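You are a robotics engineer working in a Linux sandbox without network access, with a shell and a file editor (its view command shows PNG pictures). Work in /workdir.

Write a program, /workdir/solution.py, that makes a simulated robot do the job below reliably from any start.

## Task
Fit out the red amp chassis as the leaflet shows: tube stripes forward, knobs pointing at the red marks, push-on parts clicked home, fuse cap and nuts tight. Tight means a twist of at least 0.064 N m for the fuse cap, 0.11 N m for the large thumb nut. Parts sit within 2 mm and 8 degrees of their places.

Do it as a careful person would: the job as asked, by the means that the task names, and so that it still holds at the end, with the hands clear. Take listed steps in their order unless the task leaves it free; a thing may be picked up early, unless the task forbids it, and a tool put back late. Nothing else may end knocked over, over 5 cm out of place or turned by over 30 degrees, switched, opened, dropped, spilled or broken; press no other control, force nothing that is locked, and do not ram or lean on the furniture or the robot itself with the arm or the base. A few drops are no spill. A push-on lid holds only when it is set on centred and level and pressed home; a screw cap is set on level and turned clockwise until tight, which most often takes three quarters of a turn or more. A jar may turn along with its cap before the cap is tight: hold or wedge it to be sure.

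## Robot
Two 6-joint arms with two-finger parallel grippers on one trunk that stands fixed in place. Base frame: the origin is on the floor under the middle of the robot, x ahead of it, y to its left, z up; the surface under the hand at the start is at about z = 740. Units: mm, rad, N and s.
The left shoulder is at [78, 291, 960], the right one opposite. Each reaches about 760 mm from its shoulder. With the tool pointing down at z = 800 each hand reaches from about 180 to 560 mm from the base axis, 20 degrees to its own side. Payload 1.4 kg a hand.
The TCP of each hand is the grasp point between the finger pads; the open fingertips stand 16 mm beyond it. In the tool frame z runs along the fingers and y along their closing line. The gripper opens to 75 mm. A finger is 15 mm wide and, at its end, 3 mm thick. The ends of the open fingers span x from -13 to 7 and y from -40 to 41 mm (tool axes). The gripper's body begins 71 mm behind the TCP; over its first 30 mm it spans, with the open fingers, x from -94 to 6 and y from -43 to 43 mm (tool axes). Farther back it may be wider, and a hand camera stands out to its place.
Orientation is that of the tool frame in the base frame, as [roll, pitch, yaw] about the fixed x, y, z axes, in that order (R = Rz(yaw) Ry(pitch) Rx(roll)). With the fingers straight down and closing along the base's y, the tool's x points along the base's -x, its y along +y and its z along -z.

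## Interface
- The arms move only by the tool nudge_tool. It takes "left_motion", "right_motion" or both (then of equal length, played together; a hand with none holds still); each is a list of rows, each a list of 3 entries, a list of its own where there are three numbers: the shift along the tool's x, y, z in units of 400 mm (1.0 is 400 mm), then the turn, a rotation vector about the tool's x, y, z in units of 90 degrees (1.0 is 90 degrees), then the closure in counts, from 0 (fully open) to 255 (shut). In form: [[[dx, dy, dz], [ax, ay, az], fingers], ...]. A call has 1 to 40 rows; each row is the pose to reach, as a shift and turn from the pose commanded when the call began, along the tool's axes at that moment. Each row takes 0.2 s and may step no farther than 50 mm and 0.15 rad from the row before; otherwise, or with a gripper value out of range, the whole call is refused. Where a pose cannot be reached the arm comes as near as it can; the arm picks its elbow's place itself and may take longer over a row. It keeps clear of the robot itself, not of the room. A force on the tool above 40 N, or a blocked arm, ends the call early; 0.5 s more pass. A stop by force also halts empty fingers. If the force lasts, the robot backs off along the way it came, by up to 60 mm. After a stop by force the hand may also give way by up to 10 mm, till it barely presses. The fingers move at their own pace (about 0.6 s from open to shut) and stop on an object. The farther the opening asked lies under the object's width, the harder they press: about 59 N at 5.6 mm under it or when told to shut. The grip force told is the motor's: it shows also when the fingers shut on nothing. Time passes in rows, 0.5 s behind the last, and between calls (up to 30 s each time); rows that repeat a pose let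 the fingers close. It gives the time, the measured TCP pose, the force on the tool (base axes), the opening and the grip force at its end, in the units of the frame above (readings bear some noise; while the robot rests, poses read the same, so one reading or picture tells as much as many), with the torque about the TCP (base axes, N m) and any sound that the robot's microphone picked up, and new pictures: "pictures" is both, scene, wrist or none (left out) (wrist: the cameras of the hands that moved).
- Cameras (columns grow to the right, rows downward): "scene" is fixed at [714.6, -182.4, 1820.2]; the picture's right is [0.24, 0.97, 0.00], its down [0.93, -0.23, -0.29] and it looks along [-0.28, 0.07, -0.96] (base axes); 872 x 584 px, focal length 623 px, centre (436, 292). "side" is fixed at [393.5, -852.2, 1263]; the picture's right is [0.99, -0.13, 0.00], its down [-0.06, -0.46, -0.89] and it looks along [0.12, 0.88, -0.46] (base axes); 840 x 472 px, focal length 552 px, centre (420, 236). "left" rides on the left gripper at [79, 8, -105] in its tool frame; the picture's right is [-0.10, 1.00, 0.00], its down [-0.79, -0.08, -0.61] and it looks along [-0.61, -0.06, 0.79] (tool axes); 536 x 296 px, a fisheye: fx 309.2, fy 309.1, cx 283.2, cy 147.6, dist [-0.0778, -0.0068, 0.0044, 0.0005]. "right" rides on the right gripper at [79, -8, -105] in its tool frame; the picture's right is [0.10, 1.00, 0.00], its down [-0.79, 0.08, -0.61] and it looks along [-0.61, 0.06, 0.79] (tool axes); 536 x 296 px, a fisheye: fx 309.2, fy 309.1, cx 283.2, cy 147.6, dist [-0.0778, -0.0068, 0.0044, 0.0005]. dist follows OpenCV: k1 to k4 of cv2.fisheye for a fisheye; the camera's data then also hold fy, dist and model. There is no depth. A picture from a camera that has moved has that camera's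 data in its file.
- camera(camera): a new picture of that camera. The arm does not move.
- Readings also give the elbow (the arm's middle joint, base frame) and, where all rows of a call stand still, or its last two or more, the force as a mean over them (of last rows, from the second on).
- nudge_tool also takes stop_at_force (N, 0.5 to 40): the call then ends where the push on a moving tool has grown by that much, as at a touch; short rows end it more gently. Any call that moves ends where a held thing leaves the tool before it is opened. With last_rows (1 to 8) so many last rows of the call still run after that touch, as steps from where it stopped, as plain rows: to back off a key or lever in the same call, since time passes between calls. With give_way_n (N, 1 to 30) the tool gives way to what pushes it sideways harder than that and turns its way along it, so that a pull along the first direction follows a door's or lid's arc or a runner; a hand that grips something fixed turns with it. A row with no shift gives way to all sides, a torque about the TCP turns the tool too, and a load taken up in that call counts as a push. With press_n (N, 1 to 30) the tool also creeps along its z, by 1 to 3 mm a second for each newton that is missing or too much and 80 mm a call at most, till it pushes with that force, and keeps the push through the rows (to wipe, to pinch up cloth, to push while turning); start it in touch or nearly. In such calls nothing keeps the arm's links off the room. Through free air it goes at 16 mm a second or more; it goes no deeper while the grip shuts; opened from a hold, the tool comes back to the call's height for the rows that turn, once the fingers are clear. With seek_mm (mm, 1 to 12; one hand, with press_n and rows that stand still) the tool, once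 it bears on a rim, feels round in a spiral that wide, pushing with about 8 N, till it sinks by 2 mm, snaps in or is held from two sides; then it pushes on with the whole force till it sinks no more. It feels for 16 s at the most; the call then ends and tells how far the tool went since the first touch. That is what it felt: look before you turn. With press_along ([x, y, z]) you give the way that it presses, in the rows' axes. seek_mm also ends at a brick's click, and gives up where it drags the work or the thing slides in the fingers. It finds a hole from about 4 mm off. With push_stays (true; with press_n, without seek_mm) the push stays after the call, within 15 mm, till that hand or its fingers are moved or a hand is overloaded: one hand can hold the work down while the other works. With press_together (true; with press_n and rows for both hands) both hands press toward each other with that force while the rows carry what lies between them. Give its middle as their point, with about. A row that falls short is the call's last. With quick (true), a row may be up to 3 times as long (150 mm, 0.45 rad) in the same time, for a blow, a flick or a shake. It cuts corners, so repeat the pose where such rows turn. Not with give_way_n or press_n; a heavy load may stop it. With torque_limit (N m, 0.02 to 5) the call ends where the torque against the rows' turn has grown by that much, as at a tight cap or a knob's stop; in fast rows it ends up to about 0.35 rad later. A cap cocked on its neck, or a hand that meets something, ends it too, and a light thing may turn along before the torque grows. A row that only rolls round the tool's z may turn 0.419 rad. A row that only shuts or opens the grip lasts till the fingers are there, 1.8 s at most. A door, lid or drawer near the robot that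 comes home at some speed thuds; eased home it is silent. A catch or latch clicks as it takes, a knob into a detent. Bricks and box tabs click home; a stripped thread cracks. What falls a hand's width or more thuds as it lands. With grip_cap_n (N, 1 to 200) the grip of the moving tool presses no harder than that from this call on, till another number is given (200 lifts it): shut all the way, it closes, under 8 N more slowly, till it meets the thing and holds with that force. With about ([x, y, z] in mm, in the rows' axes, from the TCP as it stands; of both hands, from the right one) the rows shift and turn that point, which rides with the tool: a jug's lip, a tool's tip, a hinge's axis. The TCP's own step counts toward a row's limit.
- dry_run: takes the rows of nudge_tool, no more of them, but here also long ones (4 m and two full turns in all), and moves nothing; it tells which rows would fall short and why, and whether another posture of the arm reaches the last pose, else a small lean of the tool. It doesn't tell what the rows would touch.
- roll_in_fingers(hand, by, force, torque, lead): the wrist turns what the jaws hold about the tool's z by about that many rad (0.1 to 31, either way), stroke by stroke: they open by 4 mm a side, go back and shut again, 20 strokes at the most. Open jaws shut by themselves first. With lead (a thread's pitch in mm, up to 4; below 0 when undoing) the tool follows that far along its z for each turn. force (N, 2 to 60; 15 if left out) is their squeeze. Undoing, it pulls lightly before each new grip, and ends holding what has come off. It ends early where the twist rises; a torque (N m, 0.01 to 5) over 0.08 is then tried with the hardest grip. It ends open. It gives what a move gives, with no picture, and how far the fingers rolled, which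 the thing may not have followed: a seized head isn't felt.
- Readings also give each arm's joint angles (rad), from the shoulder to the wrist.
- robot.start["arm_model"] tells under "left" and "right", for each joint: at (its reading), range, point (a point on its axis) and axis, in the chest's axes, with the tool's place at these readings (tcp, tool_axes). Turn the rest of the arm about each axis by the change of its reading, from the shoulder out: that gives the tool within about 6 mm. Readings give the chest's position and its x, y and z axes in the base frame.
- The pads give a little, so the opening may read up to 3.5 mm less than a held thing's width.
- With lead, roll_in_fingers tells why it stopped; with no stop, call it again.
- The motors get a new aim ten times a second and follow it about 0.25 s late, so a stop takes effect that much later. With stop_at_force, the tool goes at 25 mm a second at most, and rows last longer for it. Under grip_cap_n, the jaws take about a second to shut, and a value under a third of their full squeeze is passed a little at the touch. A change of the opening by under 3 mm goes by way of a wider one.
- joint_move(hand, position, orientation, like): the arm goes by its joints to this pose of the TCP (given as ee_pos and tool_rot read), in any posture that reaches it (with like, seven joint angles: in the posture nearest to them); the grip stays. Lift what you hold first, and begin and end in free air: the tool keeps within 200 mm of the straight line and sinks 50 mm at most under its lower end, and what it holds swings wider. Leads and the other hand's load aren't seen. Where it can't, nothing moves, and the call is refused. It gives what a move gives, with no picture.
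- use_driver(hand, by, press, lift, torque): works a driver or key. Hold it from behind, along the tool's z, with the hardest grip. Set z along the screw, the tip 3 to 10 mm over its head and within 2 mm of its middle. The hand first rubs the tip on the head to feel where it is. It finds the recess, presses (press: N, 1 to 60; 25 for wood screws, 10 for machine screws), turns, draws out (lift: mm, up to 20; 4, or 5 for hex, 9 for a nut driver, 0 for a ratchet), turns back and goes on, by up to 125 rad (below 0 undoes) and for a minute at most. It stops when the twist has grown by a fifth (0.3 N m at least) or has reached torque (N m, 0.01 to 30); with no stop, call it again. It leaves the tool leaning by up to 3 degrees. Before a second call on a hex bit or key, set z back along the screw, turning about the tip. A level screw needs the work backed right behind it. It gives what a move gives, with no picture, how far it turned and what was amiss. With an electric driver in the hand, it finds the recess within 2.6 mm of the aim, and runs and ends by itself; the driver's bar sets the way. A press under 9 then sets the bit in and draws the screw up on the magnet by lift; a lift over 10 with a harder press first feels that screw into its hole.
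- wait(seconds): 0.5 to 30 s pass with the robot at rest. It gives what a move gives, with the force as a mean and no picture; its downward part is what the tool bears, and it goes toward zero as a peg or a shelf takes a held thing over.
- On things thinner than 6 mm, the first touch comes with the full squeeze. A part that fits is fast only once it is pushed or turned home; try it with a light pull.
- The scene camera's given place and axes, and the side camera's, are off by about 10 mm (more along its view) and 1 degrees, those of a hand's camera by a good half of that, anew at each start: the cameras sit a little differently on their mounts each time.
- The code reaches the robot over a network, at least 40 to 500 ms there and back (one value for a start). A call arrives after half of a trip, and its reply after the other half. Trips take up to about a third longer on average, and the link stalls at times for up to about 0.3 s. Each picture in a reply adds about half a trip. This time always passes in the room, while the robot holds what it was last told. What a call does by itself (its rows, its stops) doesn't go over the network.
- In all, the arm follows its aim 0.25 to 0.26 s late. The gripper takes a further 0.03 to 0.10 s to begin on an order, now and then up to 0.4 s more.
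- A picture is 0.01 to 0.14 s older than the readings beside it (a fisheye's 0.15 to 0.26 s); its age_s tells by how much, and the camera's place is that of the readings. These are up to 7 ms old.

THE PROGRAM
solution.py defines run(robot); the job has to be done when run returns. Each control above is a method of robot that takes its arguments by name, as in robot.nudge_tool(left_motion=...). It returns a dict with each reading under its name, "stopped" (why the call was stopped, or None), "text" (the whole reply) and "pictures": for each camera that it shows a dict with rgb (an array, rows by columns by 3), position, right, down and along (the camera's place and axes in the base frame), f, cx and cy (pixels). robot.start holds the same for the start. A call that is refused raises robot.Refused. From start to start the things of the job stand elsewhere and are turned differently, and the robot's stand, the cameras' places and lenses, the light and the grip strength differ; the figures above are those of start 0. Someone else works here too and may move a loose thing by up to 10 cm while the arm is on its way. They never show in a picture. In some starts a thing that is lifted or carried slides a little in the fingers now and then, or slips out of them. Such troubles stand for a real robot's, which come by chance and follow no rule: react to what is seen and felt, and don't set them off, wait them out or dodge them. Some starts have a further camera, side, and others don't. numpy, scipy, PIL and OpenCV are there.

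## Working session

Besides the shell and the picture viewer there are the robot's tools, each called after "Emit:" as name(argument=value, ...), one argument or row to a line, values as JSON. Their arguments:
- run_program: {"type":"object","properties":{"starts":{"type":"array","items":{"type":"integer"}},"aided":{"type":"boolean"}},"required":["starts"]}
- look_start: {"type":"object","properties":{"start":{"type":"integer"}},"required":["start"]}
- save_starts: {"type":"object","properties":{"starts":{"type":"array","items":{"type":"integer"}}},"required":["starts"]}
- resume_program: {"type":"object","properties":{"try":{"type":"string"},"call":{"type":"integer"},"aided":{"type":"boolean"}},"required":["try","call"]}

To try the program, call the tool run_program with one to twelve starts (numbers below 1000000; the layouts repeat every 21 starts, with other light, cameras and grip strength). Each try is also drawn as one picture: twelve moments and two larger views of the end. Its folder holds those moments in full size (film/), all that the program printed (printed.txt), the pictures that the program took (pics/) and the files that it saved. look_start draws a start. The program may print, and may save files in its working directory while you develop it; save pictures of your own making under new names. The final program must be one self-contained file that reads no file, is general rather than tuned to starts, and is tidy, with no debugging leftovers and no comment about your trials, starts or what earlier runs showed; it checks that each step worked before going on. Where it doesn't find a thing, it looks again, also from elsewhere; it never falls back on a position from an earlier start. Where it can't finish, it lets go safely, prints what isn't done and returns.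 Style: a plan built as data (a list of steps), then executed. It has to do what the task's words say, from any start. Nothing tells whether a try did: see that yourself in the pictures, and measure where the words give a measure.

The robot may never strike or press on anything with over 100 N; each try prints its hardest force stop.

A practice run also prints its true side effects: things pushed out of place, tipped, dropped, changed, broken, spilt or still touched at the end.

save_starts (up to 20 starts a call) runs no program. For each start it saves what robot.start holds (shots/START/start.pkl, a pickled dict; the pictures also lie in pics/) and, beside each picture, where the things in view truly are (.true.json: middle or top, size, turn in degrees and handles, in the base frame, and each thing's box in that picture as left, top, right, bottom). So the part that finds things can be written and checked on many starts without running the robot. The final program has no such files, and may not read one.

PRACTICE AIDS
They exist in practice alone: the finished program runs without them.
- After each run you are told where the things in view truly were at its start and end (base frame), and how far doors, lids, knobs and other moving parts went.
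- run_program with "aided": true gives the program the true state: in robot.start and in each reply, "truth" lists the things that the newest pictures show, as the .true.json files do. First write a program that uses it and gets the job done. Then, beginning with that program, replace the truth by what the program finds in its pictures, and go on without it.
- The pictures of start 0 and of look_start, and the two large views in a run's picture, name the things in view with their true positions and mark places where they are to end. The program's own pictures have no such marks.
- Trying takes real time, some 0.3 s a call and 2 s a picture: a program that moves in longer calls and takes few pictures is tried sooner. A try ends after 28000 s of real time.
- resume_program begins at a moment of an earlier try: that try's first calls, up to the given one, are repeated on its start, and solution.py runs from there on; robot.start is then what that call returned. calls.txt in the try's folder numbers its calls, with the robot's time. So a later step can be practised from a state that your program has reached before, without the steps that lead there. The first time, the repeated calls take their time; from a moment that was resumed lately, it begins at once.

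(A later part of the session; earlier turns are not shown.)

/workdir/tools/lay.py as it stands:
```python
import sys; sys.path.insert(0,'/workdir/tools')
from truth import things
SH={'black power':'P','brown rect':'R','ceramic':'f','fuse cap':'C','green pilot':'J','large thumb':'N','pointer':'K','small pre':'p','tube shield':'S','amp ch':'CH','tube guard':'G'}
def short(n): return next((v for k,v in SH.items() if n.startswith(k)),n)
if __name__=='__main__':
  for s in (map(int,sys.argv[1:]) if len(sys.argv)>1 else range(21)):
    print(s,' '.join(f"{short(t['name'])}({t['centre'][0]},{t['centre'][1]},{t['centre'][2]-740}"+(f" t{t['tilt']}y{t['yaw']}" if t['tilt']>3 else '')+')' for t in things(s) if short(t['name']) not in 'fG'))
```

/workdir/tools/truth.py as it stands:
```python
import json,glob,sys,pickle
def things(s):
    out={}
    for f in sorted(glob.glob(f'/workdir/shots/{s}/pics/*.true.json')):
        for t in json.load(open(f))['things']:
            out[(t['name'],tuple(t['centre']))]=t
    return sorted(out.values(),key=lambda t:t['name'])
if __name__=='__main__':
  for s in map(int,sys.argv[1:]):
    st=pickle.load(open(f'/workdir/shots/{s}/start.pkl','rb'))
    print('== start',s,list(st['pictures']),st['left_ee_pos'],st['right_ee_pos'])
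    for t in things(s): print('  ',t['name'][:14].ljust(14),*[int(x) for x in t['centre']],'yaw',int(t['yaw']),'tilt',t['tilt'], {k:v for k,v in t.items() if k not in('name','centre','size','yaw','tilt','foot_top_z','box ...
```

```bash
cd /workdir && cat src/p3_shapes.py | sed -n 1,273p | cut -c1-200 | sed -n 95,273p
```

```text
def patches(points, normal, area, material):
    """Features that are pieces of a surface: place, normal, area, material."""
    points = np.atleast_2d(points)
    return np.column_stack([points, np.broadcast_to(normal, points.shape), np.full(len(points), area * TELLING.get(material, 1)),
                            np.full(len(points), [*MATERIALS, "line"].index(material))])


def creases(corners, step):
    """Features along a line through corners: place, tangent, length, EDGE."""
    pieces = []
    for start, end in zip(corners, corners[1:]):
        samples = straight(start, end, 0, step=step)
        pieces += [(*row[:6], length(np.subtract(end, start)) / len(samples), EDGE) for row in samples]
    return np.array(pieces)


@dataclass(eq=False)
class Kind:
    """A kind of part: a turned profile and perhaps a straight-sided block."""
    name: str
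    profile: list             # from the bottom: z, radius, material from there on
    rims: list                # z and radius of the circles that show as edges
    grips: list               # between which heights it may be held, its width there, at which spins (None: any)
    tilts: tuple              # the tilts at which it comes to rest; the second is the one to lay it down at
    depths: tuple             # how far beyond the TCP it may be held
    asides: tuple = (0,)      # how far from its axis it may be held
    block: tuple = None       # corners (anticlockwise), bottom, top, material
    lines: tuple = ()         # marks on the block's top: start, end, width, colour
    holes: tuple = ()         # in the block's top: y, radius
    stripe: tuple = None      # between which heights it runs, and at which radius
    rolls: dict = field(default_factory=dict)    # at which spins it rests at a tilt, if that matters
    holders: tuple = ([(9e3, 0)], 0, 0)    # their places, within which distance they hold it, how high over the board
    toppled: float = .95      # how much evidence for any pose but the upright one counts
    squeeze: float = 45
    least: float = 8          # the score under which a find is not believed
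    hole: float = 0           # the radius of the hole that tells its closed end from its open one

    def __post_init__(self):
        self.levels, self.radii = np.array([entry[:2] for entry in self.profile], float).T
        self.height, self.radius = self.levels[-1], self.radii.max()
        self.middle = np.array([0, 0, self.height / 2])
        self.keyed = bool(self.stripe or self.block)
        self.variants = turn(Z, np.arange(0, 360, 3 if self.stripe else 360) * DEG)
        if self.hole:
            self.variants = about(shift(*self.middle), turn(Y, (0, np.pi)))
        self.bore = np.interp(np.arange(-1, self.height + 1, .5) + .25, self.levels, self.radii, 0, 0).astype(np.float32)
        step = max(self.height / 24, 2)
        self.solids, wall, fixed = [], [], []
        for (z0, r0, material), (z1, r1, _) in zip(self.profile, self.profile[1:]):
            span = np.hypot(z1 - z0, r1 - r0)
            if z1 > z0 and r0 + r1:
                self.solids.append(post(0, 0, max(r0, r1), z0, z1))
                count = int(span / step) + 1
                wall += [(z0 + t * (z1 - z0), r0 + t * (r1 - r0), (z1 - z0) / span, (r0 - r1) / span, span / count)
                         for t in (np.arange(count) + .5) / count if material != "pins"]
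            if material in MATERIALS:
                count = int(span / step / 2) + 1
                for k, t in enumerate((np.arange(count) + .5) / count):
                    z, r = z0 + t * (z1 - z0), r0 + t * (r1 - r0)
                    out = spokes(int(np.pi * r / step) + 1, k)
                    fixed.append(patches(r * out + (0, 0, z), (out * (z1 - z0) + (0, 0, r0 - r1)) / span,
                                         2 * np.pi * r * span / count / len(out), material))
        for z, r in self.rims:
            rim = circle((0, 0, z), r, count=max(int(2 * np.pi * r / step), 10))
            fixed.append(np.c_[rim[:, :6], np.tile((2 * np.pi * r / len(rim), EDGE), (len(rim), 1))])
        self.wall = np.array(wall, np.float32).reshape(-1, 5)
        self.shoulders = np.zeros((0, 14), np.float32)
        for (z0, r0, _), (z, r, _), (z1, r1, _) in zip(self.profile, self.profile[1:], self.profile[2:]):
            if z0 < z < z1 and r0 > r > r1:
                rim = circle((0, 0, z), r, count=max(int(2 * np.pi * r / step), 10))
                normals = [-rim[:, INWARD] * rise + (0, 0, fall) for rise, fall in ((z - z0, r0 - r), (z1 - z, r - r1))]
                rim = np.column_stack([rim[:, :6], np.tile((2 * np.pi * r / len(rim), EDGE), (len(rim), 1)), *normals])
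                self.shoulders = np.vstack([self.shoulders, rim]).astype(np.float32)
        rings = {*zip(self.levels, self.radii), *map(tuple, self.wall[::2, :2])}
        self.hull = np.vstack([r * spokes(12 if r else 1) + (0, 0, z) for z, r in rings])
        self.marks = np.zeros((0, 13))
        self.fixed = np.vstack(fixed + (self.add_block() if self.block else [])).astype(np.float32)
        self.extent = np.ptp(self.hull, axis=0).max()
        self.materials = np.intersect1d(self.fixed[:, 7], range(len(MATERIALS))).astype(int)

    def add_block(self):
        corners, bottom, top, material = self.block
        ring = np.array(corners + corners[:1], float)
        step = max(np.ptp(ring, axis=0).max() / 40, 2.5)
        self.faces = unit(np.diff(ring, axis=0)[:, ::-1] * (1, -1))
        self.faces = np.c_[self.faces, (self.faces * ring[1:]).sum(1)].astype(np.float32)
        self.solids.append(box(ring[:, X].min(), ring[:, X].max(), ring[:, Y].min(), ring[:, Y].max(), bottom, top))
        rings = [np.c_[ring, np.full(len(ring), z)] for z in (bottom, top)]
        self.hull = np.vstack([self.hull, *rings])
        features = [creases(line, step) for line in [*rings, *zip(rings[0][1:], rings[1][1:])]]
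        for face, start, end in zip(self.faces, ring, ring[1:]):
            middles = straight((*start, (bottom + top) / 2), (*end, (bottom + top) / 2), 0, step=2 * step)[:, POINT]
            area = length(end - start) * (top - bottom) / len(middles)
            features += [patches(middles, (*face[:2], 0), area, material)] if material else []
        marks = [circle((0, y, top), radius, "black", "white", 8) for y, radius in self.holes]
        if self.holes:
            face = grid(np.linspace(-20, 20, 5), np.linspace(-110, 110, 23), [top])
            face = face[(np.abs(face[:, X]) > 17) | ((np.abs(face[:, Y]) > 85) & (face[:, X] != 0))]
            features += [patches(face[k::2], (0, 0, 1), 70, shine) for k, shine in enumerate(("white", "silver"))]
        for start, end, width, colour in self.lines:
            start, end = np.array((*start, top)), np.array((*end, top))
            marks.append(straight(start, end, np.cross((0, 0, 1), unit(end - start)), colour,
                                  "black" if colour == "white" else "white", 1.5 * step, width))
            features += [] if self.holes else [patches(straight(start, end, 0, step=2)[:, POINT], (0, 0, 1), 8, "line")]
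        self.marks = np.vstack([self.marks, *marks])
        return features

    def contains(self, x, y, z):
        """Which points lie clearly inside."""
        inside = np.hypot(x, y) < self.bore[np.clip(2 * z + 2, 0, len(self.bore) - 1).astype(int)] - .6
        if self.block:
            within = (z > self.block[1] + .3) & (z < self.block[2] - .3)
            for face in self.faces:
                within &= x * face[0] + y * face[1] < face[2] - .4
            inside |= within
        return inside

    def features(self, eyes):
        """What each eye sees of it: places, directions, sizes across the line of sight, materials."""
        eyes = eyes.astype(np.float32)[:, None]
        z, r, out, up, span = np.tile(self.wall, (2, 1)).T
        grazing = (r - up * (eyes[..., Z] - z) / out) / (length(eyes[..., :2]) + 1e-3)
        sides = np.repeat(np.float32([1, -1]), len(self.wall))
        angle = np.arctan2(eyes[..., Y], eyes[..., X]) + sides * np.arccos(np.clip(grazing, -1, 1))
        cos, sin = np.cos(angle), np.sin(angle)
        contour = np.stack(np.broadcast_arrays(r * cos, r * sin, z, -up * cos, -up * sin, out, span * (np.abs(grazing) < 1),
                                               np.float32(EDGE)), -1)
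        shoulders, views = np.tile(self.shoulders[:, :8], (len(eyes), 1, 1)), eyes - self.shoulders[:, POINT]
        shoulders[..., 6] *= (views * self.shoulders[:, 8:11]).sum(-1) * (views * self.shoulders[:, 11:]).sum(-1) < 0
        features = np.concatenate([contour, shoulders, np.broadcast_to(self.fixed, (len(eyes),) + self.fixed.shape)], 1)
        points, directions, materials = features[..., :3], features[..., 3:6], features[0, :, 7].astype(int)
        views = unit(eyes - points)
        facing = np.einsum("...k,...k", views, directions)
        sizes = features[..., 6] * np.where(materials == EDGE, np.sqrt(np.maximum(1 - facing ** 2, 0)), np.maximum(facing - .15, 0))
        for distance in (2.5, 7, 14, 25):
            sizes *= ~self.contains(*np.moveaxis(points + distance * views, -1, 0))
        return points, directions, sizes, materials

    def outline(self, eye):
        points, directions, sizes, materials = self.features(eye[None])
        chosen = (materials == EDGE) & (sizes[0] > .7)
        points, tangents = points[0, chosen], directions[0, chosen]
        samples = edges(points, tangents, unit(np.cross(tangents, eye - points)))
        return np.vstack([samples, self.marks]) if eye[Z] > self.height + 10 else samples


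OCTAL_PINS = [(0, 0, "pins"), (0, 9.5, "pins")]
PREAMP = Kind("preamp tube", [(0, 0, "pins"), (0, 6, "pins"), (7, 6, "glass"), (7, 9.5, "glass"), (9, 10.5, "glass"),
                              (44, 10.5, None), (49, 8.5, None), (53, 3, "pins"), (56, 0, None)],
              [(7.5, 10), (43, 10.5)], [((12, 44), 21, None)], (0, 90, 72), (2, 9), stripe=(14, 40, 10.6), holders=(SMALL_RINGS, 7, 3.2), least=6)
POWER = Kind("power tube", OCTAL_PINS + [(14.5, 9.5, "black"), (14.5, 16, "black"), (35, 16, None), (35, 14.3, "glass"), (72, 14.3, None),
                                         (79, 12, None), (84, 6, None), (85, 0, None)],
             [(14.5, 16), (35, 15.5), (71, 14.3)], [((37, 72), 28.6, None)], (0, 92, 74, 102), (-4, 5), stripe=(16, 33, 16.2), holders=(BIG_RINGS, 8, 2.4), least=13)
RECTIFIER = Kind("rectifier", OCTAL_PINS + [(14.5, 9.5, "brown"), (14.5, 16, "brown"), (35.5, 16, None), (35.5, 14.3, "glass"), (50, 17.3, "glass"),
                                            (61, 19.3, "glass"), (68, 19.5, "glass"), (77, 17.5, "glass"), (88, 12.8, None),
                                            (97, 12.8, None), (103, 8, None), (105, 0, None)],
                 [(14.5, 16), (35.5, 15.5)], [((56, 74), 38.5, None)], (0, 87, 77, 100), (-8, 3), stripe=(16, 34, 16.2), holders=(BIG_RINGS, 8, 2.4), least=15)
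SHIELD = Kind("shield", [(0, 0, None), (0, 13.5, "silver"), (66, 13.5, None), (66, 0, None)],
              [(0, 13.3), (66, 13.2), (66, 6)], [((24, 66), 27, None)], (0, 90), (-2, 7), least=9, hole=6)
KNOB = Kind("knob", [(0, 0, "black"), (0, 10.5, "black"), (9, 10.5, "black"), (10.5, 7, None), (10.5, 0, None), (20, 0, None)],
            [(0, 10.5)], [((3, 10), 21, (345, 0, 15, 165, 180, 195)), ((11, 20), 30, (75, 90, 105, 255, 270, 285))], (0, 100, 29, 180), (7, 10, 13),
            block=([(-13, -5.5), (2, -5.5), (17, -1.3), (17, 1.3), (2, 5.5), (-13, 5.5)], 11, 20, "black"),
            lines=[((0, 0), (16, 0), 1.8, "white")], rolls={100: (-110, -70, 70, 110, 180), 29: (0,)}, toppled=.85)
FUSE = Kind("fuse", [(0, 0, None), (0, 3.1, None), (6.5, 3.1, "white"), (25.5, 3.1, None), (32, 3.1, None), (32, 0, None)],
            [(0, 3.1), (32, 3.1)], [((20, 32), 6.2, None)], (0, 90), (8, 11, 14), holders=([FUSE_STAND], 0, 0), least=2)
JEWEL = Kind("jewel", [(0, 0, None), (0, 3.5, None), (7, 3.5, None), (7, 8.5, None), (14, 8.5, None), (14, 7, "green"),
                       (17.5, 4.8, "green"), (19, 0, None)],
             [(0, 3.5), (7, 8.5), (14, 8.5), (14, 7)], [((7, 14), 17, None)], (0, 90, 49, 137, 180), (7, 10, 12), toppled=.85, least=5)
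CAP = Kind("fuse cap", [(0, 0, "black"), (0, 9.3, "black"), (23, 9.3, None), (23, 0, None)],
           [(0, 9.3), (23, 9.2)], [((6, 23), 18.6, None)], (0, 90), (4, 9), toppled=.7)
NUT = Kind("thumb nut", [(0, 0, "brass"), (0, 5.5, "brass"), (4, 5.5, "brass"), (4, 10, "brass"), (11, 10, "brass"),
                         (11, 3, None), (11, 0, None)],
           [(4, 10), (11, 9.8), (11, 2.5)], [((4, 11), 20, None)], (0, 90, 35, 180), (10, 11, 12), toppled=.65)
GUARD = Kind("guard", [(0, 0, None), (11, 0, None)], [], [((0, 11), 48, (90, 270))], (0,), (8, 11), (-85, -40, 0, 40, 85),
             block=([(-24, -114), (24, -114), (24, 114), (-24, 114)], 0, 11, None), holes=[(-101, 3), (101, 3)],
             lines=[((-15, y), (15, y), 3.6, "black") for y in range(-77, 78, 11)], holders=([(-167, 0)], 45, 12), squeeze=60, least=18)
BALL = [(35 - 25.5 * np.cos(angle), 25.5 * np.sin(angle), "moss") for angle in np.arange(60, 181, 20) * DEG]
DISH = Kind("dish", [(0, 0, None), (22, 0, None)] + BALL, [], [], (0,), (),
            block=([(-32, -32), (32, -32), (32, 32), (-32, 32)], 0, 23, None))
```

```bash
cd /workdir && grep -n "^def \|^class \|    def " src/p1_geometry.py src/p2_pictures.py | cut -c1-170; cat dev/x11.py; python3 tools/lay.py 2>/dev/null | head -30 | cut -c1-260
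```

```text
src/p1_geometry.py:21:class Trouble(Exception):
src/p1_geometry.py:25:class Lost(Exception):
src/p1_geometry.py:29:class Blocked(Trouble):
src/p1_geometry.py:35:def turn(axis, angle):
src/p1_geometry.py:47:def shift(x=0, y=0, z=0):
src/p1_geometry.py:55:def twist(vector):
src/p1_geometry.py:64:def untwist(pose):
src/p1_geometry.py:68:def inverse(pose):
src/p1_geometry.py:76:def carry(pose, points):
src/p1_geometry.py:81:def framed(axes, place):
src/p1_geometry.py:89:def about(pose, motion):
src/p1_geometry.py:94:def length(vectors):
src/p1_geometry.py:98:def unit(vectors):
src/p1_geometry.py:102:def wrapped(angle):
src/p1_geometry.py:106:def heading(pose, axis=X):
src/p1_geometry.py:110:def spread(turn_xyz, shift_xyz):
src/p1_geometry.py:115:def recast(cov, frame):
src/p1_geometry.py:135:def joint_frames(q):
src/p1_geometry.py:143:def forward(q):
src/p1_geometry.py:148:def backward(pose):
src/p1_geometry.py:164:def leeway(q):
src/p1_geometry.py:169:def joint_torques(q, point, force):
src/p1_geometry.py:175:def sag(q):
src/p1_geometry.py:180:def pointing(place, yaw, pitch):
src/p2_pictures.py:10:def tone(rgb):
src/p2_pictures.py:14:def edges(points, tangent, inward, inside=None, outside=None, width=0):
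src/p2_pictures.py:24:def straight(start, end, inward, inside=None, outside=None, step=8, width=0):
src/p2_pictures.py:30:def spokes(count, first=0):
src/p2_pictures.py:35:def circle(centre, radius, inside=None, outside=None, count=20):
src/p2_pictures.py:40:def sample(image, pixels):
src/p2_pictures.py:49:class Picture:
src/p2_pictures.py:52:    def __init__(self, data):
src/p2_pictures.py:61:    def assume(self, pose, cov):
src/p2_pictures.py:64:    def shrunk(self, factor):
src/p2_pictures.py:72:    def project(self, points):
src/p2_pictures.py:80:    def bending(self, angle):
src/p2_pictures.py:83:    def pixels(self, points):
src/p2_pictures.py:86:    def rays(self, pixels):
src/p2_pictures.py:96:    def hits(self, pixels, height):
src/p2_pictures.py:100:    def shows(self, pixels):
src/p2_pictures.py:105:    def trace(self, samples, seen):
src/p2_pictures.py:113:    def match(self, samples, seen, reach):
src/p2_pictures.py:134:    def agreement(self, samples, seen):
src/p2_pictures.py:142:    def evidence(self):
src/p2_pictures.py:151:class Body:
src/p2_pictures.py:158:def adjust(picture, bodies, reaches=(6, 4, 3, 2, 2), hidden=None):
src/p2_pictures.py:203:def grid(*axes):
src/p2_pictures.py:207:def aim_roughly(picture, bodies, swing, roll):
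src/p2_pictures.py:221:def slide_roughly(pictures, body, reach, swing, step):
def run(robot):
    R=Logged(robot); L=Lookout(R); w=L.world; t0=time.process_time()
    try:
        R.tag='survey'; L.begin(); T={}
        for e in R.log:
            for t in e['truth']:
                if kind_of(t['name']): T[t['name'],tuple(t['centre'])]=t
        w.parts=[Part(kind_of(t['name']),tpose(t,R.c),spread(1,1)) for t in T.values()]
        for arm in L.arms[::-1]:
            for part in w.parts:
                if part.pose[1,3]*arm.side>0 or (part.shape is GUARD and arm.side<0):
                    R.tag='close '+part.shape.name; P=[]
                    for _ in range(3 if part.shape.stripe else 2):
                        try: P.append(L.look_closely(arm,part,P)); R.log[-1].update(target=carry(part.pose,[part.shape.middle])[0])
                        except Trouble as e: print('T',part.shape.name,e)
            R.tag='further'; L.tour(arm,FURTHER_VIEWS)
    except Trouble as e: print('TROUBLE',e)
    finally: R.save(); print('cpu %.0f'%(time.process_time()-t0),[len(a.sightings) for a in L.arms],w.easel.pose[:2,3])
0 CH(510.0,-5.0,101.0) P(640.0,-160.0,15.0 t92y5.0) P(642.0,-270.0,43.0) R(496.0,-358.0,26.0 t78y144.0) C(407.0,-220.0,20.0) J(328.0,-357.0,18.0) N(290.0,-221.0,5.0) K(301.0,226.0,19.0) K(372.0,313.0,19.0) K(466.0,348.0,19.0) p(540.0,230.0,40.0) p(557.0,378.0,
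1 CH(410.0,-105.0,101.0) P(511.0,-342.0,52.0) P(507.0,-423.0,52.0) R(341.0,-447.0,27.0 t87y68.0) C(290.0,-323.0,20.0) J(402.0,-492.0,9.0) N(237.0,-328.0,14.0) K(283.0,124.0,19.0) K(216.0,146.0,19.0) K(239.0,274.0,10.0) p(479.0,157.0,20.0 t90y-162.0) p(413.0,26
2 CH(510.0,-55.0,101.0) P(488.0,-321.0,24.0 t92y-91.0) P(604.0,-355.0,52.0) R(431.0,-403.0,26.0 t78y-180.0) C(410.0,-290.0,20.0) J(607.0,-272.0,18.0) N(331.0,-218.0,14.0) K(377.0,179.0,19.0) K(287.0,190.0,13.0 t29y173.0) K(418.0,267.0,19.0) p(504.0,217.0,37.0)
3 CH(408.0,27.0,101.0) P(535.0,-219.0,43.0) P(446.0,-391.0,19.0 t101y-56.0) R(411.0,-389.0,21.0 t100y0.0) C(349.0,-204.0,20.0) J(570.0,-329.0,8.0 t49y54.0) N(247.0,-150.0,14.0) K(251.0,171.0,19.0) K(314.0,254.0,19.0) K(246.0,290.0,19.0) p(435.0,254.0,26.0 t69y
4 CH(410.0,45.0,101.0) P(460.0,-190.0,54.0) P(460.0,-265.0,54.0) R(396.0,-310.0,26.0 t82y125.0) C(331.0,-246.0,20.0) J(548.0,-157.0,9.0 t180y-13.0) N(210.0,-101.0,14.0) K(217.0,275.0,19.0) K(320.0,335.0,19.0) K(236.0,352.0,19.0) p(446.0,308.0,37.0) p(456.0,389
5 CH(410.0,45.0,101.0) P(580.0,-181.0,15.0 t93y90.0) P(388.0,-224.0,24.0 t92y-130.0) R(350.0,-345.0,18.0 t87y117.0) C(312.0,-152.0,20.0) J(281.0,-111.0,18.0) N(238.0,-104.0,14.0) K(263.0,251.0,19.0) K(282.0,300.0,19.0) K(305.0,497.0,10.0) p(401.0,267.0,37.0) p
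6 CH(460.0,-55.0,101.0) P(544.0,-282.0,52.0) P(562.0,-338.0,52.0) R(415.0,-404.0,27.0 t87y-102.0) C(391.0,-263.0,20.0) J(287.0,-350.0,18.0) N(265.0,-244.0,14.0) K(350.0,168.0,19.0) K(295.0,208.0,19.0) K(317.0,350.0,10.0) p(485.0,218.0,37.0) p(485.0,347.0,28.0)
7 CH(510.0,95.0,101.0) P(597.0,-164.0,52.0) P(642.0,-241.0,43.0) R(456.0,-324.0,18.0 t87y49.0) C(450.0,-129.0,20.0) J(411.0,-297.0,9.0) N(356.0,-88.0,14.0) K(278.0,300.0,10.0) K(362.0,324.0,19.0) K(276.0,369.0,11.0 t90y-100.0) p(516.0,333.0,37.0) p(536.0,452.0
8 CH(560.0,-5.0,101.0) P(610.0,-240.0,54.0) P(661.0,-344.0,52.0) R(565.0,-366.0,26.0 t78y160.0) C(425.0,-276.0,20.0) J(686.0,-171.0,9.0) N(360.0,-169.0,14.0) K(366.0,215.0,19.0) K(509.0,262.0,19.0) K(420.0,373.0,11.0 t90y156.0) p(621.0,235.0,37.0) p(587.0,341.
9 CH(560.0,-5.0,101.0) P(693.0,-285.0,43.0) P(709.0,-324.0,16.0 t92y-109.0) R(511.0,-345.0,27.0 t87y57.0) C(437.0,-291.0,20.0) J(716.0,-298.0,8.0 t90y-25.0) N(417.0,-217.0,14.0) K(389.0,194.0,19.0) K(365.0,248.0,19.0) K(395.0,318.0,19.0) p(588.0,265.0,37.0) p(
10 CH(510.0,-5.0,101.0) P(631.0,-276.0,43.0) P(644.0,-337.0,43.0) R(588.0,-438.0,18.0 t87y121.0) C(428.0,-201.0,20.0) J(524.0,-377.0,9.0 t137y88.0) N(388.0,-185.0,14.0) K(354.0,180.0,19.0) K(424.0,207.0,19.0) K(351.0,274.0,19.0) p(582.0,195.0,19.0 t90y47.0) p(
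11 CH(560.0,45.0,101.0) P(549.0,-155.0,24.0 t92y-104.0) P(681.0,-239.0,43.0) R(462.0,-228.0,27.0 t87y47.0) C(412.0,-140.0,20.0) J(455.0,-149.0,18.0) N(372.0,-146.0,14.0) K(354.0,285.0,19.0) K(482.0,332.0,19.0) K(337.0,355.0,10.0) p(540.0,322.0,19.0 t90y113.0) 
12 CH(510.0,45.0,101.0) P(650.0,-164.0,19.0 t101y107.0) P(504.0,-393.0,15.0 t93y88.0) R(441.0,-280.0,27.0 t86y175.0) C(397.0,-153.0,20.0) J(507.0,-420.0,8.0 t90y-32.0) N(334.0,-135.0,14.0) K(353.0,219.0,19.0) K(412.0,289.0,19.0) K(464.0,391.0,19.0) p(540.0,280
13 CH(460.0,95.0,101.0) P(643.0,-162.0,15.0 t92y-167.0) P(498.0,-292.0,20.0 t101y174.0) R(372.0,-366.0,18.0 t87y-130.0) C(342.0,-115.0,20.0) J(260.0,-189.0,18.0) N(294.0,-126.0,14.0) K(217.0,276.0,9.0 t110y138.0) K(322.0,332.0,19.0) K(272.0,366.0,19.0) p(490.0
14 CH(560.0,95.0,101.0) P(701.0,-129.0,15.0 t92y-83.0) P(610.0,-215.0,54.0) R(421.0,-194.0,27.0 t87y22.0) C(471.0,-100.0,20.0) J(665.0,-206.0,18.0) N(384.0,-48.0,14.0) K(384.0,280.0,19.0) K(473.0,362.0,19.0) K(490.0,449.0,19.0) p(619.0,324.0,37.0) p(601.0,493.
15 CH(510.0,-5.0,101.0) P(599.0,-251.0,52.0) P(560.0,-315.0,54.0) R(460.0,-241.0,27.0 t87y19.0) C(419.0,-219.0,20.0) J(429.0,-385.0,9.0) N(280.0,-215.0,5.0) N(350.0,-265.0,14.0) K(382.0,173.0,19.0) K(282.0,212.0,10.0) K(312.0,303.0,19.0) p(517.0,221.0,37.0) p(
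16 CH(510.0,45.0,101.0) P(652.0,-151.0,43.0) P(653.0,-242.0,43.0) R(519.0,-333.0,21.0 t102y20.0) C(453.0,-153.0,20.0) J(303.0,-273.0,18.0) N(366.0,-142.0,14.0) K(316.0,252.0,19.0) K(324.0,348.0,19.0) K(285.0,409.0,10.0) p(525.0,383.0,37.0) p(568.0,431.0,28.0) 
17 CH(460.0,95.0,101.0) P(598.0,-195.0,43.0) P(472.0,-296.0,15.0 t92y131.0) R(439.0,-282.0,52.0) C(382.0,-159.0,20.0) J(401.0,-105.0,18.0) N(356.0,-104.0,14.0) K(407.0,293.0,19.0) K(216.0,325.0,9.0 t110y34.0) K(264.0,394.0,19.0) p(499.0,304.0,37.0) p(504.0,416
18 CH(510.0,-105.0,101.0) P(560.0,-340.0,54.0) P(572.0,-448.0,52.0) R(509.0,-464.0,27.0 t86y-98.0) C(444.0,-352.0,20.0) J(338.0,-400.0,18.0) N(323.0,-248.0,14.0) K(372.0,111.0,19.0) K(422.0,164.0,19.0) K(322.0,299.0,10.0) p(559.0,162.0,37.0) p(512.0,247.0,37.0
19 CH(560.0,-5.0,101.0) P(652.0,-209.0,52.0) P(610.0,-315.0,54.0) R(513.0,-341.0,28.0 t86y-124.0) C(486.0,-245.0,20.0) J(439.0,-179.0,18.0) N(330.0,-189.0,5.0) K(383.0,194.0,19.0) K(472.0,218.0,19.0) K(356.0,290.0,19.0) p(563.0,275.0,37.0) p(609.0,352.0,37.0) 
20 CH(460.0,45.0,101.0) P(555.0,-162.0,52.0) P(510.0,-265.0,54.0) R(407.0,-290.0,27.0 t87y50.0) C(337.0,-232.0,20.0) J(605.0,-127.0,9.0) N(234.0,-145.0,5.0) K(377.0,275.0,19.0) K(332.0,300.0,19.0) K(265.0,342.0,19.0) p(516.0,293.0,37.0) p(528.0,332.0,37.0) S(3
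```

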